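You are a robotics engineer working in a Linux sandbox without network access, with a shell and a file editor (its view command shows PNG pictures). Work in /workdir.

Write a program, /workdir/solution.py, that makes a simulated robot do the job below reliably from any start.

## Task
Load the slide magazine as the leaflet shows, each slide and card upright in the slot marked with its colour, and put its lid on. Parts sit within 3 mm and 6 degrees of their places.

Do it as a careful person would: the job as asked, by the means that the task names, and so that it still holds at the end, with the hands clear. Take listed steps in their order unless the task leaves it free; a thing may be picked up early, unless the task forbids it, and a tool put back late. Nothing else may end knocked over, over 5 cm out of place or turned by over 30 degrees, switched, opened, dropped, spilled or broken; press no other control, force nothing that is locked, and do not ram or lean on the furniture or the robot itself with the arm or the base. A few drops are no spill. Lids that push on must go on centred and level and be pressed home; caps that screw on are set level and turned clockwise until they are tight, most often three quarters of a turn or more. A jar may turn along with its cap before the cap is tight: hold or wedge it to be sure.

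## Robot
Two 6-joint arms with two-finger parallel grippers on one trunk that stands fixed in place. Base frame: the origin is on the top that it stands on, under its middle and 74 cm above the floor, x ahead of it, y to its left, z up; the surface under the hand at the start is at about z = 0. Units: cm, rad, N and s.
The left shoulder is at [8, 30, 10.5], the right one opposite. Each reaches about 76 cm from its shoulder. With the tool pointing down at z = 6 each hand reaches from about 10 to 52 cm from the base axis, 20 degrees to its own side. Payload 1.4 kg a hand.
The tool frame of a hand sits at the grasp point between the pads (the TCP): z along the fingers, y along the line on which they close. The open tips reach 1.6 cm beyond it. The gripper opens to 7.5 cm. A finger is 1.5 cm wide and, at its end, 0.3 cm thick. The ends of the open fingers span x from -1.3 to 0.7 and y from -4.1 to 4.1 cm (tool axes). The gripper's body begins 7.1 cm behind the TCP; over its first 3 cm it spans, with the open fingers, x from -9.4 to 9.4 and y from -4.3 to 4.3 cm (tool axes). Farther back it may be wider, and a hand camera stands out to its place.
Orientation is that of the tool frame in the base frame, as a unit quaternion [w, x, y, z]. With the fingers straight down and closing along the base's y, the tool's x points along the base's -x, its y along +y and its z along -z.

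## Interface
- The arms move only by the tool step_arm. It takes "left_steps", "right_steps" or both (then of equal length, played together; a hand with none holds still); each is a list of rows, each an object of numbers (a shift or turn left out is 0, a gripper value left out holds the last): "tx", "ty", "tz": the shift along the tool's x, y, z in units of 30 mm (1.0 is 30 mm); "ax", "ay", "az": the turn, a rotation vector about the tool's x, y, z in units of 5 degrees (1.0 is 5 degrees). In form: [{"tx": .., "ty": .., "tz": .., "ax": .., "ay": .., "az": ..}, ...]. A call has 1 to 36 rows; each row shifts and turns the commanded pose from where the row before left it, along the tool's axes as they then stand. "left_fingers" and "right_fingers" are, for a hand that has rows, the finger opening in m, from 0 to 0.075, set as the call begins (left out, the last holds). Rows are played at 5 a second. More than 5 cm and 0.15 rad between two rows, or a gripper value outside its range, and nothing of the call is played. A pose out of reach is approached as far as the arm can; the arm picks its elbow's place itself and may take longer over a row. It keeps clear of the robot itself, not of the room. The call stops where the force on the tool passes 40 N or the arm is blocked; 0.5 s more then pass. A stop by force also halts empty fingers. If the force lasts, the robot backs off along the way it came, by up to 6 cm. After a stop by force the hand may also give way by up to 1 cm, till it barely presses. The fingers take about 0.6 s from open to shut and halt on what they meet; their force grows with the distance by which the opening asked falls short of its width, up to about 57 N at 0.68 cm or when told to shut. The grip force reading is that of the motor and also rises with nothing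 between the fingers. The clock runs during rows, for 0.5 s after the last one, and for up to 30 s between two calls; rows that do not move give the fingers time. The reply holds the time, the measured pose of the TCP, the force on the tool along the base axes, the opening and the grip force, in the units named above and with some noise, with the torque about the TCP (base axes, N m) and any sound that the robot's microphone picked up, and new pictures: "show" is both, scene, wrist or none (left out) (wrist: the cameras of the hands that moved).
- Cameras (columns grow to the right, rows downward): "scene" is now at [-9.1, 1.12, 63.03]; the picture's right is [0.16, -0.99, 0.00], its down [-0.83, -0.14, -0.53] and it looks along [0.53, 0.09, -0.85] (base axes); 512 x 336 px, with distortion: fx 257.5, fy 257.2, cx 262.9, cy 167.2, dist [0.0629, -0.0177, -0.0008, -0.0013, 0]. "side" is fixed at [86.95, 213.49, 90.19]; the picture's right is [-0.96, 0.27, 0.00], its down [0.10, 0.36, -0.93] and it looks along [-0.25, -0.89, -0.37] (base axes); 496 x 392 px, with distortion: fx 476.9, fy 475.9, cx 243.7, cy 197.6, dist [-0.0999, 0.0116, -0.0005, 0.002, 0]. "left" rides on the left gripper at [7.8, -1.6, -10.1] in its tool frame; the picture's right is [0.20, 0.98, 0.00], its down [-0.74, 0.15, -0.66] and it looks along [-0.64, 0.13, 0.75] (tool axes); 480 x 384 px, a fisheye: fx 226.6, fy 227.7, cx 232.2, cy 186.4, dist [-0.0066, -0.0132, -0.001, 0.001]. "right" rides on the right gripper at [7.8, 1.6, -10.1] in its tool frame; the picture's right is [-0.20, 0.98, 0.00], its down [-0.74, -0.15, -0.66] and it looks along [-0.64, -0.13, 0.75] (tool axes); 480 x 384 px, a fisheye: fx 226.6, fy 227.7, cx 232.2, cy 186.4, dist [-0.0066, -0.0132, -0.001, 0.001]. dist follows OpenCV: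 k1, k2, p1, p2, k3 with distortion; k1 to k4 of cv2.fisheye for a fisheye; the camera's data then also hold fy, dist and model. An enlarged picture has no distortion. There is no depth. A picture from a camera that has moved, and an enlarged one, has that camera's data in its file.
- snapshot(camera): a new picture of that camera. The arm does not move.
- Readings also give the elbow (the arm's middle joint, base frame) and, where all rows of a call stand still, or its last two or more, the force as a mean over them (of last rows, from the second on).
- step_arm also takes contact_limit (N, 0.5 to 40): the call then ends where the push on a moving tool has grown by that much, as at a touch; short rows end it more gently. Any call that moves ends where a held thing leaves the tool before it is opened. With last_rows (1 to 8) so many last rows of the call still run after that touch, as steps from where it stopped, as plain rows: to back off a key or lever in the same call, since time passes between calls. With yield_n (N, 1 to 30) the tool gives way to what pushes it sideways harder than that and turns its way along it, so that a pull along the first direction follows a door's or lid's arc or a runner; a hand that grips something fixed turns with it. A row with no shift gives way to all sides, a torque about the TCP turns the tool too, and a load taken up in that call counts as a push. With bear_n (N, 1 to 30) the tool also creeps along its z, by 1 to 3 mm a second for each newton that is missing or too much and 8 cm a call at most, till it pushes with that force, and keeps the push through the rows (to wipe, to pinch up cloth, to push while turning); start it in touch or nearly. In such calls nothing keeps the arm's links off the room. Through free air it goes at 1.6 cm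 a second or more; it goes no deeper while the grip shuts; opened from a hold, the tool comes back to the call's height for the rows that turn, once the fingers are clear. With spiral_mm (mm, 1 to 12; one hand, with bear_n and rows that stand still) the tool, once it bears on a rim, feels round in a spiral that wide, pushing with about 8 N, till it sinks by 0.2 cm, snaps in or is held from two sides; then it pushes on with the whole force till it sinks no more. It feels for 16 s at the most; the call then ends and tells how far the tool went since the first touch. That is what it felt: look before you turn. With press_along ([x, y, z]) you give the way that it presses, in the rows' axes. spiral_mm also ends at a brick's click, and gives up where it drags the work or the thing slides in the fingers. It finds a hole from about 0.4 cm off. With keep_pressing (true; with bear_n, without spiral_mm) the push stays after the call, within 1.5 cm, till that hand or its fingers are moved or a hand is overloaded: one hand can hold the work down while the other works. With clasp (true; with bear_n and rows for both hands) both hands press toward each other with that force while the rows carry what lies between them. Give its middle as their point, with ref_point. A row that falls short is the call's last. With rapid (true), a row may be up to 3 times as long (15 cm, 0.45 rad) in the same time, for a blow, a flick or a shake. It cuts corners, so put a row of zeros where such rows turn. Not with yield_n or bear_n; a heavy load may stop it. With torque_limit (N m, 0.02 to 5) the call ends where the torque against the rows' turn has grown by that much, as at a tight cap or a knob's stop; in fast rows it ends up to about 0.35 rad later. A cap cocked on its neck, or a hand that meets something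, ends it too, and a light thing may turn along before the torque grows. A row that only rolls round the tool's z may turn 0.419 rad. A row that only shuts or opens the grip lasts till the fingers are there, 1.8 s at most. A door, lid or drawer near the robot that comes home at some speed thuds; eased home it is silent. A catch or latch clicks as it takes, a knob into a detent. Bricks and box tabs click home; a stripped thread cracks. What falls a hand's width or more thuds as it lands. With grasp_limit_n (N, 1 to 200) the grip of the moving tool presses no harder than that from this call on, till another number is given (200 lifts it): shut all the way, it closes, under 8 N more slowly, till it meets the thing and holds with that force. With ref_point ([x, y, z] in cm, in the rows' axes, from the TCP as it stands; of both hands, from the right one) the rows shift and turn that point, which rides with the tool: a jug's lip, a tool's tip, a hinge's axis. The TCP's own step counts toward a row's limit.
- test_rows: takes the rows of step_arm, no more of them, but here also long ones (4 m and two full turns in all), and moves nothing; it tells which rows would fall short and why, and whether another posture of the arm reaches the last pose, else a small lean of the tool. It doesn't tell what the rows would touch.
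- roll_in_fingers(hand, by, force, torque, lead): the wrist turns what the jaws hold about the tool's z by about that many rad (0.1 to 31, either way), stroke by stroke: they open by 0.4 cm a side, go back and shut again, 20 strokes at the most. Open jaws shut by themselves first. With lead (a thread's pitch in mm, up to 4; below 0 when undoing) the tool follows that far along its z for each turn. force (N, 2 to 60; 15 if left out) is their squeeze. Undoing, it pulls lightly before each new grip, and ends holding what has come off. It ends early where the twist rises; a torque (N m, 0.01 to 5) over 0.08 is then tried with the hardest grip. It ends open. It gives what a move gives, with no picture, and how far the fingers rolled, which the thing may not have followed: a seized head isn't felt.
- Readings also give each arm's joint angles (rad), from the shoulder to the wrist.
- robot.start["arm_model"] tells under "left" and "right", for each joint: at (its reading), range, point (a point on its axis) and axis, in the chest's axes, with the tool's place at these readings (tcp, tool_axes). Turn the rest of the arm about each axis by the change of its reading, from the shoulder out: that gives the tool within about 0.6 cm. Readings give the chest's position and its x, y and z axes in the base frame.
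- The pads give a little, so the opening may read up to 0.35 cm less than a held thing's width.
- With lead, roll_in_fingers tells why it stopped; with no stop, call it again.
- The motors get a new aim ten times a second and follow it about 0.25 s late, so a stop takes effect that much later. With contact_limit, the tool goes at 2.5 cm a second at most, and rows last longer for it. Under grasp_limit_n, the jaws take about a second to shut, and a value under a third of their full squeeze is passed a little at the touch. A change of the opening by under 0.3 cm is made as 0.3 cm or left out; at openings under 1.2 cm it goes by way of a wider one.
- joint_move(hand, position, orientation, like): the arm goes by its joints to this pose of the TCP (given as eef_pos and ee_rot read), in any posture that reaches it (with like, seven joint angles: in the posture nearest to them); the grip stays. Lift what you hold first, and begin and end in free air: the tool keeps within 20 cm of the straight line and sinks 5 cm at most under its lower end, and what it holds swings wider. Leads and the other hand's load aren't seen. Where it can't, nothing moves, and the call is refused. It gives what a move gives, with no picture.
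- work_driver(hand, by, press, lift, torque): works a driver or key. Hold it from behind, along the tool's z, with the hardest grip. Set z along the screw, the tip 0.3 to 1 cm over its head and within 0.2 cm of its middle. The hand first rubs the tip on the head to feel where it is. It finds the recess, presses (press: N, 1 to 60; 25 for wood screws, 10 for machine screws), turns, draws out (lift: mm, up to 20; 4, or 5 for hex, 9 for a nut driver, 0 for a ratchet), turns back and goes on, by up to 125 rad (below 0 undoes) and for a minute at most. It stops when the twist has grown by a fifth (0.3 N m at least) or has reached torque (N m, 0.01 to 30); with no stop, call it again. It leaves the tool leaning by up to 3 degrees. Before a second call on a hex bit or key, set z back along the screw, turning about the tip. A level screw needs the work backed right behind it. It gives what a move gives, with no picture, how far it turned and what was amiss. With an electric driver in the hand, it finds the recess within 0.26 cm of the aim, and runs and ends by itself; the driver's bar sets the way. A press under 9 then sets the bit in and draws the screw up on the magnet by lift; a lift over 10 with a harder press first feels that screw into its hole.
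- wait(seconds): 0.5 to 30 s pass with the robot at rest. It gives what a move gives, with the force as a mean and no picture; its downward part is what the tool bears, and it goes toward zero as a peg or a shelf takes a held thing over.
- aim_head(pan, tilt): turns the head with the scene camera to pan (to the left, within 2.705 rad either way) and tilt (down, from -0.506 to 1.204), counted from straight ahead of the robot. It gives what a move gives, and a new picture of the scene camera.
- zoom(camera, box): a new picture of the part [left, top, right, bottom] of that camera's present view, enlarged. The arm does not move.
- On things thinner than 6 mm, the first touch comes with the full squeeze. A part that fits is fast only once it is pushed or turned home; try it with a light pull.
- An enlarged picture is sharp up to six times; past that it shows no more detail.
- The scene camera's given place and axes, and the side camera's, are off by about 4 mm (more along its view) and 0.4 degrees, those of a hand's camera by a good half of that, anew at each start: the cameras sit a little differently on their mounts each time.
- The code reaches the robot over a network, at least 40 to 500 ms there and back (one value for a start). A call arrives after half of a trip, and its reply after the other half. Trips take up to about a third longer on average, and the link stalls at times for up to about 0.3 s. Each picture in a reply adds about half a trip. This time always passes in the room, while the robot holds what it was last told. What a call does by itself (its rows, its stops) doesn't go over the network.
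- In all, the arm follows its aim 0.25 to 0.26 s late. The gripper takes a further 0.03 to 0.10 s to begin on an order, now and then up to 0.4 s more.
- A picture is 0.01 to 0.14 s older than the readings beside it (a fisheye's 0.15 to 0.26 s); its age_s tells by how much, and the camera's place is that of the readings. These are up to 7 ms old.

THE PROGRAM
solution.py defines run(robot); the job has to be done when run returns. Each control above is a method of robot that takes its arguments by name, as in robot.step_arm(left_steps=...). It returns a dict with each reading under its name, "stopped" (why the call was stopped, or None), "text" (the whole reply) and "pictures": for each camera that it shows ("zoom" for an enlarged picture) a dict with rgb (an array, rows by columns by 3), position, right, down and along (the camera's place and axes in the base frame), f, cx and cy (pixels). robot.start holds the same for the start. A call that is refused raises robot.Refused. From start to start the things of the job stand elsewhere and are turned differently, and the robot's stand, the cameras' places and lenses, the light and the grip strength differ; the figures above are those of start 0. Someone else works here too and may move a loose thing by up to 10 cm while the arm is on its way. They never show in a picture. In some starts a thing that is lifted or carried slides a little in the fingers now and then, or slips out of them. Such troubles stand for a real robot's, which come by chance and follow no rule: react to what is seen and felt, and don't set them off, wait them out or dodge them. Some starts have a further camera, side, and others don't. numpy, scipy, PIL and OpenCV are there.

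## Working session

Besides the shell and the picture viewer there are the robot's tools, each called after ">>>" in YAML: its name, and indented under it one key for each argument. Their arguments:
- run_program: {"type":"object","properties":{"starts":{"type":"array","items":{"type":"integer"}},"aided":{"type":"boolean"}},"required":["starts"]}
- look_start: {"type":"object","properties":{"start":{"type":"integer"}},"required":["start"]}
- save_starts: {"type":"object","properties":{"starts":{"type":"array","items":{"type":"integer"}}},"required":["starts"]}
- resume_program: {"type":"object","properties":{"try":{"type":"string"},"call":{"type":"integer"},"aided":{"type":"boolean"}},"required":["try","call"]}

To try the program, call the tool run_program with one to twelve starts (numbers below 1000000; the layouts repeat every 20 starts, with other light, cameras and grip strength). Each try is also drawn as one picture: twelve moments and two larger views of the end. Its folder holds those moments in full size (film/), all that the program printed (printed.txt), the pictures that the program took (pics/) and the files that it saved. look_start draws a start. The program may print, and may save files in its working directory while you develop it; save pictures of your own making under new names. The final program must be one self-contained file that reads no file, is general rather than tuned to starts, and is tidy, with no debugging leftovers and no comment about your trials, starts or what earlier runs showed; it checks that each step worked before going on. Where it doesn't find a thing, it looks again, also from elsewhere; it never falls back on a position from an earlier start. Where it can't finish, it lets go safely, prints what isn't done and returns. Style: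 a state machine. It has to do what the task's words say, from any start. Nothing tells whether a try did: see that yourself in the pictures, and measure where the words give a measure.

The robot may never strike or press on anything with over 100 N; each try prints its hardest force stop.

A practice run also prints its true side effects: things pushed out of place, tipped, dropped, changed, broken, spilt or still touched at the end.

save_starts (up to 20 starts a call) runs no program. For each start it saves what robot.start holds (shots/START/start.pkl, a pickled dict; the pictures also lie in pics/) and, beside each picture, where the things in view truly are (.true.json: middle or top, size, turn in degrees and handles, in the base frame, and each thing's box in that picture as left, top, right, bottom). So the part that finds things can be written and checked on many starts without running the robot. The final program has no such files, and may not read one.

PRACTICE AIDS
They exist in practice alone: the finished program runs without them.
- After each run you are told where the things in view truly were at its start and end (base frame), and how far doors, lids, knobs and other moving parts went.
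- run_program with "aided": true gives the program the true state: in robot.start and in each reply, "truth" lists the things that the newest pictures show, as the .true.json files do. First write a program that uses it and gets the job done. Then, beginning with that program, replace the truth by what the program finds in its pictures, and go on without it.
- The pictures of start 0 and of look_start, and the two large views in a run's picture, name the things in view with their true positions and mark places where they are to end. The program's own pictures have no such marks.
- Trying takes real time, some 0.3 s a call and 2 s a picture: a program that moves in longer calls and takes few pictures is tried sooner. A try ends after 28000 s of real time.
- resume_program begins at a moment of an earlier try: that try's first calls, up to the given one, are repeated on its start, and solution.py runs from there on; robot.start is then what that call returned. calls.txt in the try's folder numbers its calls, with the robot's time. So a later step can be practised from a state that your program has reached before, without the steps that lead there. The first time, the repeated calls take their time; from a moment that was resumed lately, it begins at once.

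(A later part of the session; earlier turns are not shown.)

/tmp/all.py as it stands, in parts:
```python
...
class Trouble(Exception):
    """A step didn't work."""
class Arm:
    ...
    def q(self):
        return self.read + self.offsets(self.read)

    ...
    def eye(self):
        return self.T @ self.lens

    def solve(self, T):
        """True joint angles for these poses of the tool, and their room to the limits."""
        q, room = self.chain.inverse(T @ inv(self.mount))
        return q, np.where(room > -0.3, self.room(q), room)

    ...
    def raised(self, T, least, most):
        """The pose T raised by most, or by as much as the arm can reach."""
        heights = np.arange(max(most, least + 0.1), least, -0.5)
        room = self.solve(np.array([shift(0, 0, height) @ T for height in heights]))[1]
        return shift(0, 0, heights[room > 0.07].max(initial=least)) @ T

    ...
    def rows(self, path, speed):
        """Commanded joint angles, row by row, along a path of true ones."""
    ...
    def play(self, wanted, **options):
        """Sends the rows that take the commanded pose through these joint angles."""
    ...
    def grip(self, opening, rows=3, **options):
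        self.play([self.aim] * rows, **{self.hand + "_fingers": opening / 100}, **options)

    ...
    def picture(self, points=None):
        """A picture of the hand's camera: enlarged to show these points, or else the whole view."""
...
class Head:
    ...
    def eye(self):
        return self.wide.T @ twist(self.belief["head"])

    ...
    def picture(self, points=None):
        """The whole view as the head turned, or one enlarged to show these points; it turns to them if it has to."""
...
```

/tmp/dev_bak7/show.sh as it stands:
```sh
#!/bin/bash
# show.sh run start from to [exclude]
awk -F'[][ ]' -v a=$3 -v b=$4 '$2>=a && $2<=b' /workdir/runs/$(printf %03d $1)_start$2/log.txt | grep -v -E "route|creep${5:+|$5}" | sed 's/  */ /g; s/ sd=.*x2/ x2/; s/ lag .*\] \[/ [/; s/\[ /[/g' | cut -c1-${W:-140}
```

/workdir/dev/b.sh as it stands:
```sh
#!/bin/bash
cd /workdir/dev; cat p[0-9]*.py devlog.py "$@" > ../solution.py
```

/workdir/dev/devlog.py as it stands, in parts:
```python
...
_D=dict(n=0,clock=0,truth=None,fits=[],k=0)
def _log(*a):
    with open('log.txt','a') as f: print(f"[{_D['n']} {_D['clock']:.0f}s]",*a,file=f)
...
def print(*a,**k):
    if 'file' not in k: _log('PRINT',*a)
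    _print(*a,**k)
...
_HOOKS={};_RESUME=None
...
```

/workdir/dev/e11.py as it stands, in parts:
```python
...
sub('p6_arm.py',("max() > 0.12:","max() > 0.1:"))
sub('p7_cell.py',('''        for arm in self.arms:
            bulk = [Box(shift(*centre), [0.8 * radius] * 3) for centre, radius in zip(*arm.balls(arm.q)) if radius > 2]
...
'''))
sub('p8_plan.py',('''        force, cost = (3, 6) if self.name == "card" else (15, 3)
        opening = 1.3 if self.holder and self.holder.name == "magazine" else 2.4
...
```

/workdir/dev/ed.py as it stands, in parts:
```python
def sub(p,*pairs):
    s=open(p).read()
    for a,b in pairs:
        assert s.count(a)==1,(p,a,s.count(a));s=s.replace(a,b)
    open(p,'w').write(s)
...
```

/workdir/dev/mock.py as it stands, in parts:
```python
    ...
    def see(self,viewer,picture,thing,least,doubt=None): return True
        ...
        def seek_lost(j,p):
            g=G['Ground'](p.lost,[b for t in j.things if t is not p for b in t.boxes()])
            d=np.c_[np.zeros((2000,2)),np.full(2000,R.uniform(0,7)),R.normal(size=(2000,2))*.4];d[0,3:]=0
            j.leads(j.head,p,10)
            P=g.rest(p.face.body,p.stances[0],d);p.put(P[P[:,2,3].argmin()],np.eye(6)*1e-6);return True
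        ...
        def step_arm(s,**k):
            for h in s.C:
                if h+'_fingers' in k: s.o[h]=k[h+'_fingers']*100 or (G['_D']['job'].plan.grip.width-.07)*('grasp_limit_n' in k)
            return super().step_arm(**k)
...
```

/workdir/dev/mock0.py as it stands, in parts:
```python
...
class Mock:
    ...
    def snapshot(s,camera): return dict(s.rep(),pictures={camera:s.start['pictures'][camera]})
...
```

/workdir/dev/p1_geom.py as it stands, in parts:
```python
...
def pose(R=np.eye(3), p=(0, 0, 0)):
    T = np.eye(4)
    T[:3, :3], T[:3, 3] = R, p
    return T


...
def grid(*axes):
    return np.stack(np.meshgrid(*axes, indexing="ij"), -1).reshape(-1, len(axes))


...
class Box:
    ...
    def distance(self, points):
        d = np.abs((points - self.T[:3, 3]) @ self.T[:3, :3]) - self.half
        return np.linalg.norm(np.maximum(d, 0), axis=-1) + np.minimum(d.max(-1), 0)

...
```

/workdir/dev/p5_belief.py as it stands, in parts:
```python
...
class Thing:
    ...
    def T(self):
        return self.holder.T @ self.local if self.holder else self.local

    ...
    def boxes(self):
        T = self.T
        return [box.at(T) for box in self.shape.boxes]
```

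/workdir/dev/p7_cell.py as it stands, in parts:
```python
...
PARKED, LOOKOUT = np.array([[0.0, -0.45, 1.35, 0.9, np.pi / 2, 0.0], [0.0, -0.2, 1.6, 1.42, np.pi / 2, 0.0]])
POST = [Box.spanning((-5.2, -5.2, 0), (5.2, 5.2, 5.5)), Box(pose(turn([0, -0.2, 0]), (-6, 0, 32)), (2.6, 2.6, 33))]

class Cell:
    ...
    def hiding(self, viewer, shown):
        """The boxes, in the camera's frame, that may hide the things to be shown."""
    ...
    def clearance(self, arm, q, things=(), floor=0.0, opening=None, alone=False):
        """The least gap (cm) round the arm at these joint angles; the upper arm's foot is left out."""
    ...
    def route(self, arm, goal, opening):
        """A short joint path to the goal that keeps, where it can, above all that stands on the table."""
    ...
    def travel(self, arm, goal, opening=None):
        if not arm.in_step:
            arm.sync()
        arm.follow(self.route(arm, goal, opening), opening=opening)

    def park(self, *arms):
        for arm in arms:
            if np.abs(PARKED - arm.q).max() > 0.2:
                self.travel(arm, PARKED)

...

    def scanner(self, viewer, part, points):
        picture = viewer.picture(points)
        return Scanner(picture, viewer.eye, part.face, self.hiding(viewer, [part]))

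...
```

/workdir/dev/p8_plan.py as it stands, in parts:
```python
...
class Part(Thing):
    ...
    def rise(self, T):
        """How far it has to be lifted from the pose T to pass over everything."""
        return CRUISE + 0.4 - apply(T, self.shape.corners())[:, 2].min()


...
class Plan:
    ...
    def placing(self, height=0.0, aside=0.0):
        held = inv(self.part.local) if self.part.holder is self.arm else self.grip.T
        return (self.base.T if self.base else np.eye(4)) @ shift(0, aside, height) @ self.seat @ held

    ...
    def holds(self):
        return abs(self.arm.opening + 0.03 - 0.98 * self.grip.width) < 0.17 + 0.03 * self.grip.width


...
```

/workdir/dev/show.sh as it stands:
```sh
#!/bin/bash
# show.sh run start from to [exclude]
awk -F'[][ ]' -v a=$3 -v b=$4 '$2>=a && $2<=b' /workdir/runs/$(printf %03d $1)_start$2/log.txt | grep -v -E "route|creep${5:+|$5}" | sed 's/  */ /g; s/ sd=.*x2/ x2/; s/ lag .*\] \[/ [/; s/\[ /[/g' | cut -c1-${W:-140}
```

```bash
cd /workdir/runs; sed -n 400,409p 024_start1208/calls.txt; head -3 024_start1208/calls.txt; S=../dev/show.sh; $S 24 1208 400 425 "rack|magazine" | cut -c1-150 | head -30; $S 33 100 170 225 "rack|magazine|lead|nudge| W " | grep -E "PRINT|STOP|GRASP|CARRY|APPR"
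```

```text
400 725.0 s zoom
401 727.9 s step_arm
402 727.9 s zoom
403 730.0 s step_arm
404 731.2 s step_arm
405 733.8 s step_arm
406 735.7 s step_arm
407 736.5 s joint_move
408 737.9 s step_arm
409 743.3 s step_arm
1 1.6 s wait
2 1.6 s snapshot
3 3.4 s wait
[400 725s] #376 lid s=0.80 c=0.98 n=95 d=[-0.86 -0.01 0.07 0.18 0.03 -0.88] x2=1
[400 725s] #377 W lid s=0.80 c=0.98 n=95 d=[-0.86 -0.01 0.07 0.18 0.03 -0.88] x2=1
[401 728s] GRASP left lid op=4.03
[402 728s] #378 lid s=0.68 c=0.75 n=74 d=[-0.05 0.06 0.09 0.11 0.02 0.19] x2=2
[402 728s] #379 W lid s=0.68 c=0.79 n=74 d=[-0.06 0.07 0.08 0.12 0.06 0.3 ] x2=1
[403 730s] nudge [-0.34 -0.18 -0.13 -0.06 -0.01 -0.75] -> [-0.03 -0.16 0.09 -0.33 -0.52 0.47] [0 -4 2 -9 19 13] [2.2, -4.0, 1.2]
[404 731s] nudge [-0.03 -0.16 0.09 -0.33 -0.52 0.47] -> [0.1 -0.08 0.06 -0.07 -0.83 0.93] [0 0 0 0 11 2] [1.1, -2.0, 2.0]
[406 736s] STOPPED step_arm stopped in row 6 (left hand): the held thing left the tool; the commanded pose is now the measured one
[406 736s] PRINT Trouble: the left arm was stopped: stopped in row 6 (left hand): the held thing left the tool; the commanded pose is now th
[406 736s] RECOVER left lid op=0.0 off=[25.33 19.62 2.49 -0.06 0.92 -17.8 ]
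[409 743s] SEARCH left lid op=1.8
[413 743s] #386 lid s=0.22 c=0.96 n=121 d=[3.03 -3.82 -0.04 -0.07 -0.02 1.73] x2=16
[413 743s] #387 W lid s=0.22 c=0.96 n=121 d=[3.03 -3.83 -0.02 -0.06 -0.02 1.73] x2=8
[415 749s] CHOOSE left lid op=1.8
[415 749s] APPROACH left lid op=1.8 grip=[0. 0.97 7.54 104.09 104.09 -37.89] cost=0.66 q=[0.94 0.61 1.34 0.5 1.46 -0.12]
[417 756s] #388 lid s=0.81 c=0.98 n=95 d=[-0. -0.08 0.06 -0.16 -0.01 -0.17] x2=0
[417 756s] #389 W lid s=0.81 c=0.98 n=95 d=[-0. -0.08 0.06 -0.17 -0.01 -0.17] x2=1
[418 759s] GRASP left lid op=4.0
[419 759s] #390 lid s=0.71 c=0.77 n=77 d=[0.02 0.03 0.07 -0.02 -0.03 0.01] x2=1
[419 759s] #391 W lid s=0.71 c=0.77 n=77 d=[0.02 0.04 0.07 -0.02 -0.03 0.02] x2=1
[420 761s] nudge [-0.02 0.16 0.14 0.52 -0.16 0.1 ] -> [0.12 -0.21 0.34 -0.37 -0.36 0.55] [1 2 -2 -15 1 11] [0.5, -0.9, 1.4]
[421 762s] nudge [0.12 -0.21 0.34 -0.37 -0.36 0.55] -> [0.06 -0.09 -0.07 0.18 -0.02 0.52] [0 7 0 5 0 -1] [-0.8, 1.0, 1.8]
[424 768s] #392 lid s=0.68 c=0.90 n=70 d=[-0.03 -0.07 0.12 0.19 0.23 -0.04] x2=3
[424 768s] #393 W lid s=0.68 c=0.90 n=70 d=[-0.03 -0.07 0.12 0.18 0.24 -0.05] x2=1
[424 768s] CARRY left lid op=1.14 off=[-25.45 -18.96 5.57 0.96 0.18 -16.92]
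[170 371s] PRINT Trouble: practice drop
[176 376s] CARRY left pink op=0.1 off=[-7.35 -12.72 39.67 19.38 45.89 -43.45]
[196 417s] PRINT Trouble: the pink slide stands beside its seat
[202 425s] PRINT Trouble: the pink slide can't be brought to its place
[215 453s] APPROACH left pink op=0.99 grip=[-0. 1.7 2.03 90.73 -90.73 52.38] cost=3.52 q=[0.09 0.78 1.2 0.74 1.25 -0.61] off=[35.63 -0.04 5.
[219 471s] GRASP left pink op=6.39 off=[36.28 -0.01 6.24 0.3 -112.11 0.18]
[224 480s] CARRY left pink op=4.9 off=[36.28 7.07 6.17 -1.03 -111.67 -0.1 ]
```

```bash
cd /workdir; grep -h "CARRY" runs/03[02]*/log.txt | grep -o "op=0\.[0-9]*" | sort | uniq -c; cat > solution.py <<'E'
import numpy as np
from scipy.spatial.transform import Rotation
def run(robot):
    r=robot.start
    def up(cm,n,**k):
        R=Rotation.from_quat(np.roll(r['left_ee_rot'],-1)).as_matrix();v=R[2]*cm/n/3
        return robot.step_arm(left_steps=[dict(tx=v[0],ty=v[1],tz=v[2])]*n+[{}]*2,**k)
    for F in (20,20,20,50,50,50,200,200,200,10,10,50,50,50,50,50,50):
        r=robot.step_arm(left_steps=[{}]*6,left_fingers=0,grasp_limit_n=F);a=(r['left_opening'],r['left_gripper_force'],r['left_eef_pos'][2])
        r=up(8,8);print(F,a,r['left_opening'],r['left_gripper_force'],r['stopped'],r['left_ft_force'])
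        if r['stopped']: robot.snapshot(camera='left');break
        r=robot.wait(seconds=3);print('   ',r['left_opening'],r['left_ft_force'])
        r=up(-8,10)
        if r['stopped']: print(r['stopped']);break
        r=robot.step_arm(left_steps=[{}]*3,left_fingers=.03)
E
```

```text
      3 op=0.19
     66 op=0.2
     26 op=0.21
     55 op=0.22
     74 op=0.23
     26 op=0.24
     16 op=0.25
      7 op=0.26
      4 op=0.27
```

>>> resume_program:
  try: "024_start1208"
  call: 404
  aided: true

```text
start 1208: the program ran to its end; ended at 737 s after 3 calls; force stops 0; side effects: none; picture: runs/034_start1208/film.png
truly, at the start (base frame, cm): slide magazine middle [41.4, 16.8, 1.9], turned -136.0 degrees; index card middle [12.2, -6.4, 3.8], turned -126.0 degrees; yellow slide middle [21.7, 6.5, 3.3], turned -126.0 degrees; blue slide middle [17.0, 0.1, 3.3], turned -126.0 degrees; white slide middle [24.7, -0.6, 4.5], turned -126.0 degrees; red slide middle [62.1, 46.2, 4.5], turned -116.0 degrees; teal slide middle [29.4, 5.8, 4.5], turned -126.0 degrees; black slide middle [26.5, 13.0, 3.3], turned -126.0 degrees; index card middle [54.4, 45.4, 3.8], turned -116.0 degrees; orange slide middle [57.9, 52.6, 3.3], turned -116.0 degrees; purple slide middle [19.9, -7.1, 4.5], turned -126.0 degrees; green slide middle [51.0, 38.2, 3.3], turned -116.0 degrees; pink slide middle [55.2, 31.7, 4.5], turned -116.0 degrees; grey slide middle [58.6, 39.0, 4.5], turned -116.0 degrees; brown slide middle [47.5, 31.0, 3.3], turned -116.0 degrees; magazine lid middle [36.8, -15.4, 3.6], turned -155.0 degrees
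truly, at the end (base frame, cm): slide magazine middle [41.4, 16.8, 1.9], turned -136.0 degrees; index card middle [42.2, 16.0, 4.6], turned 44.0 degrees; yellow slide middle [38.9, 19.4, 4.1], turned 44.0 degrees; blue slide middle [39.5, 18.9, 4.1], turned 44.0 degrees; white slide middle [40.0, 18.3, 4.1], turned 44.0 degrees; red slide middle [40.5, 17.6, 4.1], turned -136.0 degrees; teal slide middle [41.1, 17.2, 4.1], turned 44.0 degrees; black slide middle [41.7, 16.6, 4.1], turned 44.0 degrees; index card middle [38.4, 20.0, 4.6], turned -136.0 degrees; orange slide middle [42.7, 15.4, 4.1], turned -136.0 degrees; purple slide middle [43.4, 14.9, 4.1], turned 44.0 degrees; green slide middle [43.9, 14.3, 4.1], turned -136.0 degrees; pink slide middle [44.4, 13.7, 4.1], turned -136.0 degrees; grey slide middle [44.9, 13.1, 4.1], turned -136.0 degrees; brown slide middle [45.5, 12.5, 4.1], turned -136.0 degrees; magazine lid middle [36.7, -14.6, 3.6], turned -153.0 degrees
20 (1.19, 20.9, 7.2) 0.02 0.0 stopped in row 6 (left hand): the held thing left the tool; the commanded pose is now the measured one [-1.2, 1.9, -2.3]
```

```bash
cd /workdir/dev; cat ed.py; cat mock0.py | head -50; python3 - <<'E'
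import re
L=open('/workdir/runs/033_start100/log.txt').read().split('\n')
print([l for l in L if 'TRUTH' in l][0][:900])
E
```

```text
def sub(p,*pairs):
    s=open(p).read()
    for a,b in pairs:
        assert s.count(a)==1,(p,a,s.count(a));s=s.replace(a,b)
    open(p,'w').write(s)
def cut(p,a,b,new):
    s=open(p).read();i=s.index(a);j=s.index(b,i) if b else len(s);open(p,'w').write(s[:i]+new+s[j:])
import sys
from lib import *
class Mock:
    class Refused(Exception): pass
    def __init__(s,n):
        s.start=start(n);s.C={h:Chain(s.start,h) for h in('left','right')};s.q={h:np.array(s.start[h+'_joint angles'])[JOINTS] for h in s.C};s.o={h:7.5 for h in s.C};s.t=truth(n)
    def rep(s):
        r=dict(stopped=None,truth=s.t)
        for h in s.C: r.update({h+'_joint angles':np.insert(s.q[h],2,0),h+'_eef_pos':s.C[h].forward(s.q[h])[:3,3],h+'_opening':s.o[h],h+'_gripper_force':0,h+'_ft_force':[0,0,0],h+'_wrist_torque':[0,0,0]})
        return r
    def joint_move(s,**k): return s.rep()
    wait=joint_move
    def step_arm(s,**k):
        for h,C in s.C.items():
            T=C.forward(s.q[h])
            for r in k.get(h+'_steps',[]):
                v=np.array(list(r.values()))*ROW_UNITS;assert np.linalg.norm(v[:3])<5 and np.linalg.norm(v[3:])<.15;T=T@twist(v)
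            s.q[h],room=C.inverse(T);assert room>0
        return s.rep()
    def aim_head(s,**k): return s.snapshot('scene')
    def snapshot(s,camera): return dict(s.rep(),pictures={camera:s.start['pictures'][camera]})
    def zoom(s,camera,box):
        p=dict(s.start['pictures'][camera])
        if camera in s.C:
            T=s.C[camera].forward(s.q[camera])@s.C[camera].camera;p.update(position=T[:3,3],right=T[:3,0],down=T[:3,1],along=T[:3,2])
        return dict(pictures=dict(zoom=p),truth=s.t)
if __name__=='__main__':
    exec(open('../solution.py').read());Belief.learn=lambda *a:None;run(Mock(int(sys.argv[1])))
[2266 4376s] TRUTH [{'name': 'slide magazine', 'centre': [36.8, 18.8, 1.9], 'size': [10.8, 16.5, 3.8], 'yaw': -134.0, 'tilt': 0, 'foot_top_z': [0.0, 3.8]}, {'name': 'index card', 'centre': [30.6, 8.8, 2.0], 'size': [5.0, 0.3, 5.9], 'yaw': 134.0, 'tilt': 90, 'foot_top_z': [0.8, 3.3]}, {'name': 'yellow slide', 'centre': [34.1, 21.3, 4.1], 'size': [5.0, 0.3, 5.0], 'yaw': 46.0, 'tilt': 0, 'foot_top_z': [1.6, 6.6]}, {'name': 'blue slide', 'centre': [34.8, 20.8, 4.1], 'size': [5.0, 0.3, 5.0], 'yaw': -134.0, 'tilt': 0, 'foot_top_z': [1.6, 6.6]}, {'name': 'white slide', 'centre': [26.0, 5.1, 1.6], 'size': [5.0, 0.3, 5.0], 'yaw': 134.0, 'tilt': 90, 'foot_top_z': [0.8, 2.5]}, {'name': 'red slide', 'centre': [61.4, 29.9, 4.5], 'size': [5.0, 0.3, 5.0], 'yaw': -152.0, 'tilt': 0, 'foot_top_z': [2.0, 7.0]}, {'name': 'teal slide', 'centre': [37.0, 18.9, 2.9], 'size': [5.0, 0.3, 5.0], 'yaw': 136.0, 'tilt
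```

```bash
cd /workdir/dev; python3 - <<'E'
from ed import *
sub('p8_plan.py',("return abs(self.arm.opening + 0.03 - 0.98 * self.grip.width) < 0.17 + 0.03 * self.grip.width",
 "return abs(self.arm.opening + 0.02 - 0.98 * self.grip.width) < 0.12 + 0.05 * self.grip.width"))
sub('p7_cell.py',('''    def scanner(self, viewer, part, points):
''','''    def viewpoints(self, arm, place):
        """Joint angles at which the hand points at a place from above, and the directions from there to its camera."""
        poses = np.array([pose(R, place - 14 * R[:, 2]) for R in DOWNWARD])
        (q, room), ways = arm.solve(poses), (poses @ arm.lens)[:, :3, 3] - place
        ways /= np.linalg.norm(ways, axis=1, keepdims=True)
        good = (room > 0.12) & (ways[:, 2] > 0.6) & (self.clearance(arm, q, self.things, 6, 7.5, alone=True) > 2)
        return q[good], ways[good]

    def round_about(self, place, count=3):
        """Brings the head's camera, then that of the nearer hand, to views of a place from different sides."""
        self.park(*self.arms)
        yield self.head
        views = {arm: self.viewpoints(arm, place) for arm in self.arms}
        arm = max(views, key=lambda arm: len(views[arm][0]) * (1 + 2 * arm.tuned))
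        (q, ways), used = views[arm], [self.head.eye[:3, 3] - place]
        for _ in range(min(count, len(q))):
            alike = (ways @ np.transpose(used) / np.linalg.norm(used, axis=1)).max(1)
            best = np.argmin(alike + 0.03 * np.abs(q - arm.q).max(1))
            used.append(ways[best])
            self.travel(arm, q[best], 7.5)
            yield arm

    def scanner(self, viewer, part, points):
'''),('''POST = [''','''DOWNWARD = [R for R in Rotation.random(3000, 0).as_matrix() if R[2, 2] < -0.62]
POST = ['''))
E
cat > x7.py <<'E'
# practice: drop every part, take views of it, go on with the next
_dropped={};_D['save']=False
def _tr(p):
    key={'card':'index card','lid':'magazine lid'}.get(p.name,p.name+' slide');t=_D['truth'] or []
    return [x for x in t if x['name']==key or x['name']=='slide magazine']
def _car(j):
    plan,arm,part=j.plan,j.plan.arm,j.plan.part;k=j.parts.index(part)
    _dropped[k]=_dropped.get(k,0)+1;j.troubles=0
    R=np.random.default_rng(k+int(abs(j.magazine.T[0,3])*100)+77*_dropped[k])
    over=plan.placing(0,part.descent[0][1] if plan.base else 0)
    path=j.route(arm,arm.solve(arm.raised(over,part.clear,part.rise(over@part.local)))[0],None)
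    share=R.uniform(0,.75)**1.3
    aims=arm.rows(path,3.0);m=int(share*(len(aims)-3))
    if m: arm.play(aims[:m])
    arm.play([arm.aim+np.r_[0,0,0,R.normal(size=2)*(.2 if k==14 else .1),0]]*2)
    arm.play([arm.aim]*3,**{arm.hand+'_fingers':min(7.5,plan.grip.width+1.5)/100});arm.grip(0)
    _log('DROP',part.name,round(share,2),np.round(part.T[:3,3],1))
    raise Trouble('practice drop')
def _bx(bs): return [(b.T,b.half) for b in bs]
def _ret(j):
    part=j.plan.part;k=j.parts.index(part);place=np.r_[part.lost[:2],2];r=14 if k==14 else 11;views=[];truth=[]
    for viewer in j.round_about(place,4):
        p=viewer.picture(place+grid([-r,r],[-r,r],[0])*[.8,.8,0]);e0=viewer.eye
        for t in j.things:
            if not t.holder and t is not part and t.boxes()[0].distance(place)<r: j.see(viewer,p,t,.42)
        p.blurs={};views.append(dict(pic=dict(p.__dict__),eye=viewer.eye,eye0=e0,hide=_bx(j.hiding(viewer,[part]))));truth=_tr(part)+truth
    _os.makedirs('drops',exist_ok=True)
    _pickle.dump(dict(name=part.name,place=place,views=views,truth=truth,mag=j.magazine.T,holders=[(t.name,t.T) for t in j.things if not t.holder],ground=_bx(b for t in j.things if t is not part for b in t.boxes())),open(f"drops/{_D['n']:04d}.pkl",'wb'))
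    j.park(*j.arms)
    if k==14 and _dropped.get(k,0)<5 and j.troubles<4 and j.seek_lost(part): part.lost=None;return j.choose
    part.status='done';part.lost=None;j.things.remove(part);j.troubles=0
    return j.choose
def _cho(j):
    part=next((p for p in j.parts if p.status!='done'),None)
    if part and j.troubles>3 and not any(a.held for a in j.arms): part.status='done';j.things.remove(part);j.troubles=0
_HOOKS.update(carry=_car,retrieve=_ret,choose=_cho)
E
./b.sh x7.py; FALL=1 MOCKDIR=/tmp/mock0 timeout 550 python3 mock.py 0 | tail -5; grep -c . /tmp/mock0/log.txt; tail -12 /tmp/mock0/log.txt | cut -c1-150; ls /tmp/mock0/drops | wc -l
```

```text
Trouble: practice drop
Trouble: practice drop
Trouble: practice drop
Trouble: practice drop
The magazine is loaded and its lid is on.
340
[530 0s] SEARCH left lid op=1.7999999999999998
[533 0s] RETRIEVE left lid op=1.7999999999999998
[534 0s]     route 0.0s len 2.16/2.16 floor [11.1  1. ] 1.0 things 5.1
[536 0s]     route 0.0s len 2.41/2.41 floor [1.  3.1] 1.0 things 2.0
[538 0s]     route 0.0s len 1.41/1.41 floor [3.2 4.5] 3.2 things 3.2
[540 0s]     route 0.0s len 1.86/1.80 floor [4.4 0.9] 0.9 things 3.0
[542 0s]     route 0.0s len 1.78/1.78 floor [ 0.9 11.1] 0.9 things 3.1
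[543 0s] CHOOSE left lid op=7.5 DONE
[543 0s] FINISH left lid op=7.5
[543 0s] PRINT The magazine is loaded and its lid is on.
[543 0s] TRUTH [{'name': 'slide magazine', 'centre': [36.6, 18.8, 1.9], 'size': [10.8, 16.5, 3.8], 'yaw': -133.0, 'tilt': 0, 'foot_top_z': [0.0, 3.8],
[543 0s] END cpu 28.568468903000003
19
```

>>> run_program:
  starts: [201,302,415,617,713]
  aided: true

```text
start 201: the program ran to its end; ended at 1215 s after 531 calls; force stops 0; side effects: none; picture: runs/035_start201/film.png
truly, at the start (base frame, cm): slide magazine middle [32.6, 24.2, 1.9], turned 40.0 degrees; index card middle [6.9, -4.9, 3.8], turned -139.0 degrees; yellow slide middle [18.9, 5.6, 3.3], turned -139.0 degrees; blue slide middle [12.9, 0.3, 3.3], turned -139.0 degrees; white slide middle [20.3, -2.0, 4.5], turned -139.0 degrees; red slide middle [67.6, 36.7, 4.5], turned -130.0 degrees; teal slide middle [26.3, 3.3, 4.5], turned -139.0 degrees; black slide middle [24.9, 10.9, 3.3], turned -139.0 degrees; index card middle [60.0, 37.9, 3.8], turned -130.0 degrees; orange slide middle [65.2, 44.0, 3.3], turned -130.0 degrees; purple slide middle [14.3, -7.3, 4.5], turned -139.0 degrees; green slide middle [54.9, 31.8, 3.3], turned -130.0 degrees; pink slide middle [57.4, 24.5, 4.5], turned -130.0 degrees; grey slide middle [62.5, 30.6, 4.5], turned -130.0 degrees; brown slide middle [49.7, 25.6, 3.3], turned -130.0 degrees; magazine lid middle [29.2, -14.4, 3.6], turned 41.0 degrees
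truly, at the end (base frame, cm): slide magazine middle [32.6, 24.2, 1.9], turned 40.0 degrees; index card middle [26.1, -4.4, 0.1], turned -159.0 degrees; yellow slide middle [44.2, 10.9, 0.2], turned 113.0 degrees; blue slide middle [20.4, 14.8, 2.5], turned 35.0 degrees; white slide middle [18.4, -10.2, 0.5], turned 177.0 degrees; red slide middle [72.2, 35.0, 0.2], turned -130.0 degrees; teal slide middle [23.3, -7.8, 0.4], turned -143.0 degrees; black slide middle [8.1, 13.0, 0.2], turned 83.0 degrees; index card middle [56.0, 33.2, 5.0], turned -134.0 degrees; orange slide middle [57.4, 26.8, 3.1], turned -118.0 degrees; purple slide middle [42.8, -8.2, 2.5], turned 39.0 degrees; green slide middle [65.3, 38.2, 2.0], turned -40.0 degrees; pink slide middle [49.4, 23.6, 4.5], turned -134.0 degrees; grey slide middle [55.2, 27.1, 1.6], turned -130.0 degrees; brown slide middle [48.0, 29.8, 0.2], turned -133.0 degrees; magazine lid middle [26.5, -3.0, 3.7], turned -142.0 degrees
Trouble: practice drop
Trouble: practice drop
Trouble: practice drop
Trouble: practice drop
Trouble: practice drop
Trouble: practice drop
Trouble: practice drop
Trouble: practice drop
Trouble: practice drop
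Trouble: practice drop
Trouble: practice drop
Trouble: practice drop
Trouble: practice drop
Trouble: practice drop
Trouble: practice drop
Trouble: practice drop
The magazine is loaded and its lid is on.

start 302: the program ran to its end; ended at 1413 s after 608 calls; force stops 0; side effects: none; picture: runs/035_start302/film.png
truly, at the start (base frame, cm): slide magazine middle [23.0, 29.5, 1.9], turned -85.0 degrees; index card middle [9.4, -3.5, 3.8], turned -116.0 degrees; yellow slide middle [16.3, 11.0, 3.3], turned -116.0 degrees; blue slide middle [12.9, 3.8, 3.3], turned -116.0 degrees; white slide middle [20.5, 4.5, 4.5], turned -116.0 degrees; red slide middle [26.4, 59.6, 4.5], turned -118.0 degrees; teal slide middle [24.0, 11.7, 4.5], turned -116.0 degrees; black slide middle [19.8, 18.2, 3.3], turned -116.0 degrees; index card middle [18.7, 59.2, 3.8], turned -118.0 degrees; orange slide middle [22.4, 66.3, 3.3], turned -118.0 degrees; purple slide middle [17.1, -2.7, 4.5], turned -116.0 degrees; green slide middle [15.0, 52.1, 3.3], turned -118.0 degrees; pink slide middle [18.9, 45.5, 4.5], turned -118.0 degrees; grey slide middle [22.7, 52.6, 4.5], turned -118.0 degrees; brown slide middle [11.2, 45.0, 3.3], turned -118.0 degrees; magazine lid middle [38.9, 4.7, 3.6], turned -130.0 degrees
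truly, at the end (base frame, cm): slide magazine middle [23.0, 29.5, 1.9], turned -85.0 degrees; index card middle [6.7, -13.3, 0.2], turned -170.0 degrees; yellow slide middle [15.8, 11.1, 3.3], turned -114.0 degrees; blue slide middle [20.3, 13.8, 1.6], turned -114.0 degrees; white slide middle [15.9, 8.7, 3.7], turned -115.0 degrees; red slide middle [37.9, 46.7, 0.5], turned -174.0 degrees; teal slide middle [17.0, 5.5, 2.0], turned 66.0 degrees; black slide middle [27.9, 20.7, 0.5], turned 60.0 degrees; index card middle [16.1, 36.8, 1.8], turned -73.0 degrees; orange slide middle [20.2, 56.0, 1.7], turned -30.0 degrees; purple slide middle [28.2, 21.6, 0.2], turned -174.0 degrees; green slide middle [12.3, 43.1, 1.9], turned -90.0 degrees; pink slide middle [25.2, 39.3, 0.2], turned -142.0 degrees; grey slide middle [34.7, 50.1, 0.2], turned 48.0 degrees; brown slide middle [39.6, 42.1, 0.2], turned 179.0 degrees; magazine lid middle [32.5, 6.1, 3.3], turned -63.0 degrees
Trouble: practice drop
Trouble: practice drop
Trouble: practice drop
Trouble: practice drop
Trouble: practice drop
Trouble: practice drop
Trouble: practice drop
Trouble: practice drop
Trouble: practice drop
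Trouble: practice drop
Trouble: practice drop
Trouble: practice drop
Trouble: the fingers missed the yellow slide
Trouble: the fingers missed the yellow slide
Trouble: practice drop
Trouble: practice drop
Trouble: practice drop
Trouble: practice drop
Trouble: practice drop
Trouble: practice drop
The magazine is loaded and its lid is on.

start 415: the program ran to its end; ended at 1604 s after 578 calls; force stops 0; side effects: none; picture: runs/035_start415/film.png
truly, at the start (base frame, cm): slide magazine middle [39.7, 16.4, 1.9], turned -142.0 degrees; index card middle [10.8, -9.5, 3.8], turned -123.0 degrees; yellow slide middle [19.5, 4.0, 3.3], turned -123.0 degrees; blue slide middle [15.1, -2.8, 3.3], turned -123.0 degrees; white slide middle [22.9, -3.0, 4.5], turned -123.0 degrees; red slide middle [61.9, 42.8, 4.5], turned -121.0 degrees; teal slide middle [27.2, 3.8, 4.5], turned -123.0 degrees; black slide middle [23.8, 10.7, 3.3], turned -123.0 degrees; index card middle [54.2, 42.7, 3.8], turned -121.0 degrees; orange slide middle [58.3, 49.6, 3.3], turned -121.0 degrees; purple slide middle [18.5, -9.7, 4.5], turned -123.0 degrees; green slide middle [50.0, 35.9, 3.3], turned -121.0 degrees; pink slide middle [53.6, 29.1, 4.5], turned -121.0 degrees; grey slide middle [57.8, 35.9, 4.5], turned -121.0 degrees; brown slide middle [45.9, 29.0, 3.3], turned -121.0 degrees; magazine lid middle [31.9, -12.4, 3.6], turned -150.0 degrees
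truly, at the end (base frame, cm): slide magazine middle [39.7, 16.4, 1.9], turned -141.0 degrees; index card middle [10.8, -9.5, 3.8], turned -122.0 degrees; yellow slide middle [20.6, 2.5, 2.2], turned 12.0 degrees; blue slide middle [15.0, -2.7, 3.3], turned -122.0 degrees; white slide middle [13.2, -20.5, 0.2], turned 146.0 degrees; red slide middle [62.8, 34.8, 0.5], turned -115.0 degrees; teal slide middle [28.2, -5.1, 0.2], turned -131.0 degrees; black slide middle [34.7, 12.9, 1.4], turned -141.0 degrees; index card middle [48.0, 28.9, 2.1], turned -133.0 degrees; orange slide middle [62.1, 27.3, 0.2], turned 65.0 degrees; purple slide middle [18.5, -9.7, 4.5], turned -122.0 degrees; green slide middle [55.2, 38.9, 1.7], turned 54.0 degrees; pink slide middle [58.1, 36.1, 4.5], turned -122.0 degrees; grey slide middle [61.1, 33.8, 0.2], turned -122.0 degrees; brown slide middle [50.9, 31.7, 1.6], turned -123.0 degrees; magazine lid middle [35.5, 7.6, 3.9], turned 40.0 degrees
Trouble: practice drop
Trouble: practice drop
Trouble: practice drop
Trouble: practice drop
Trouble: the purple slide isn't where it was
Trouble: the purple slide isn't where it was
Trouble: practice drop
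Trouble: the card isn't where it was
Trouble: the card isn't where it was
Trouble: practice drop
Trouble: practice drop
Trouble: practice drop
Trouble: practice drop
Trouble: the blue slide isn't where it was
Trouble: the blue slide isn't where it was
Trouble: practice drop
Trouble: practice drop
Trouble: practice drop
Trouble: practice drop
Trouble: practice drop
The magazine is loaded and its lid is on.

start 617: the program ran to its end; ended at 1336 s after 566 calls; force stops 0; side effects: none; picture: runs/035_start617/film.png
truly, at the start (base frame, cm): slide magazine middle [20.0, -20.9, 1.9], turned -138.0 degrees; index card middle [61.3, -46.8, 3.8], turned -16.0 degrees; yellow slide middle [45.9, -42.4, 3.3], turned -16.0 degrees; blue slide middle [53.6, -44.6, 3.3], turned -16.0 degrees; white slide middle [51.6, -37.2, 4.5], turned -16.0 degrees; red slide middle [20.7, 3.5, 4.5], turned -31.0 degrees; teal slide middle [43.9, -35.0, 4.5], turned -16.0 degrees; black slide middle [38.3, -40.2, 3.3], turned -16.0 degrees; index card middle [20.8, -4.2, 3.8], turned -31.0 degrees; orange slide middle [13.9, -0.2, 3.3], turned -31.0 degrees; purple slide middle [59.3, -39.4, 4.5], turned -16.0 degrees; green slide middle [27.7, -8.3, 3.3], turned -31.0 degrees; pink slide middle [34.5, -4.7, 4.5], turned -31.0 degrees; grey slide middle [27.6, -0.6, 4.5], turned -31.0 degrees; brown slide middle [34.6, -12.4, 3.3], turned -31.0 degrees; magazine lid middle [74.1, -30.0, 3.6], turned 86.0 degrees
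truly, at the end (base frame, cm): slide magazine middle [20.0, -20.9, 1.9], turned -138.0 degrees; index card middle [57.3, -49.3, 1.2], turned -15.0 degrees; yellow slide middle [29.9, -26.9, 0.2], turned 129.0 degrees; blue slide middle [53.9, -42.2, 1.7], turned -16.0 degrees; white slide middle [49.3, -32.4, 0.2], turned -17.0 degrees; red slide middle [23.8, -9.2, 1.5], turned -108.0 degrees; teal slide middle [25.1, -43.9, 0.2], turned 113.0 degrees; black slide middle [12.4, -28.5, 0.2], turned 176.0 degrees; index card middle [15.1, -1.0, 3.8], turned -30.0 degrees; orange slide middle [0.7, -12.9, 0.2], turned -88.0 degrees; purple slide middle [56.6, -34.6, 0.2], turned -16.0 degrees; green slide middle [23.2, -11.1, 0.4], turned -25.0 degrees; pink slide middle [25.4, -13.9, 0.2], turned -130.0 degrees; grey slide middle [39.9, -13.8, 1.2], turned 61.0 degrees; brown slide middle [30.2, -17.9, 0.2], turned -12.0 degrees; magazine lid middle [62.7, -23.1, 3.3], turned 72.0 degrees
Trouble: practice drop
Trouble: practice drop
Trouble: practice drop
Trouble: the right arm was stopped: stopped in row 8 (right hand): the held thing left the tool; the commanded pose is now the measured one
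Trouble: practice drop
Trouble: practice drop
Trouble: practice drop
Trouble: practice drop
Trouble: practice drop
Trouble: practice drop
Trouble: practice drop
Trouble: practice drop
Trouble: practice drop
Trouble: practice drop
Trouble: the right arm was stopped: stopped in row 8 (right hand): the held thing left the tool; the commanded pose is now the measured one
Trouble: practice drop
Trouble: practice drop
The magazine is loaded and its lid is on.

start 713: the program ran to its end; ended at 1255 s after 506 calls; force stops 0; side effects: none; picture: runs/035_start713/film.png
truly, at the start (base frame, cm): slide magazine middle [13.7, -5.4, 1.9], turned 178.0 degrees; index card middle [25.8, -40.4, 3.8], turned -89.0 degrees; yellow slide middle [25.4, -24.4, 3.3], turned -89.0 degrees; blue slide middle [25.6, -32.4, 3.3], turned -89.0 degrees; white slide middle [32.1, -28.3, 4.5], turned -89.0 degrees; red slide middle [37.0, 25.8, 4.5], turned -111.0 degrees; teal slide middle [31.9, -20.3, 4.5], turned -89.0 degrees; black slide middle [25.2, -16.4, 3.3], turned -89.0 degrees; index card middle [29.4, 24.5, 3.8], turned -111.0 degrees; orange slide middle [32.3, 31.9, 3.3], turned -111.0 degrees; purple slide middle [32.3, -36.3, 4.5], turned -89.0 degrees; green slide middle [26.5, 17.0, 3.3], turned -111.0 degrees; pink slide middle [31.2, 10.9, 4.5], turned -111.0 degrees; grey slide middle [34.1, 18.3, 4.5], turned -111.0 degrees; brown slide middle [23.6, 9.5, 3.3], turned -111.0 degrees; magazine lid middle [49.8, -41.4, 3.6], turned -84.0 degrees
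truly, at the end (base frame, cm): slide magazine middle [13.7, -5.4, 1.9], turned 178.0 degrees; index card middle [28.9, -32.5, 2.8], turned 12.0 degrees; yellow slide middle [17.9, -18.2, 0.2], turned -177.0 degrees; blue slide middle [22.4, -28.4, 1.3], turned -108.0 degrees; white slide middle [23.7, -5.3, 0.5], turned 152.0 degrees; red slide middle [40.4, 21.0, 0.2], turned -127.0 degrees; teal slide middle [30.9, -10.0, 0.6], turned -145.0 degrees; black slide middle [22.6, -1.4, 0.7], turned 61.0 degrees; index card middle [27.4, 31.0, 1.6], turned -50.0 degrees; orange slide middle [32.4, 31.3, 2.2], turned -111.0 degrees; purple slide middle [37.3, -44.9, 0.2], turned -143.0 degrees; green slide middle [29.1, 15.6, 1.6], turned -112.0 degrees; pink slide middle [26.3, 0.1, 0.4], turned -114.0 degrees; grey slide middle [33.1, 24.5, 2.0], turned -111.0 degrees; brown slide middle [22.9, 0.6, 0.2], turned 162.0 degrees; magazine lid middle [41.2, -27.3, 3.3], turned -102.0 degrees
Trouble: practice drop
Trouble: practice drop
Trouble: practice drop
Trouble: practice drop
Trouble: practice drop
Trouble: practice drop
Trouble: practice drop
Trouble: practice drop
Trouble: practice drop
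Trouble: practice drop
Trouble: practice drop
Trouble: practice drop
Trouble: practice drop
Trouble: practice drop
Trouble: practice drop
The magazine is loaded and its lid is on.
```

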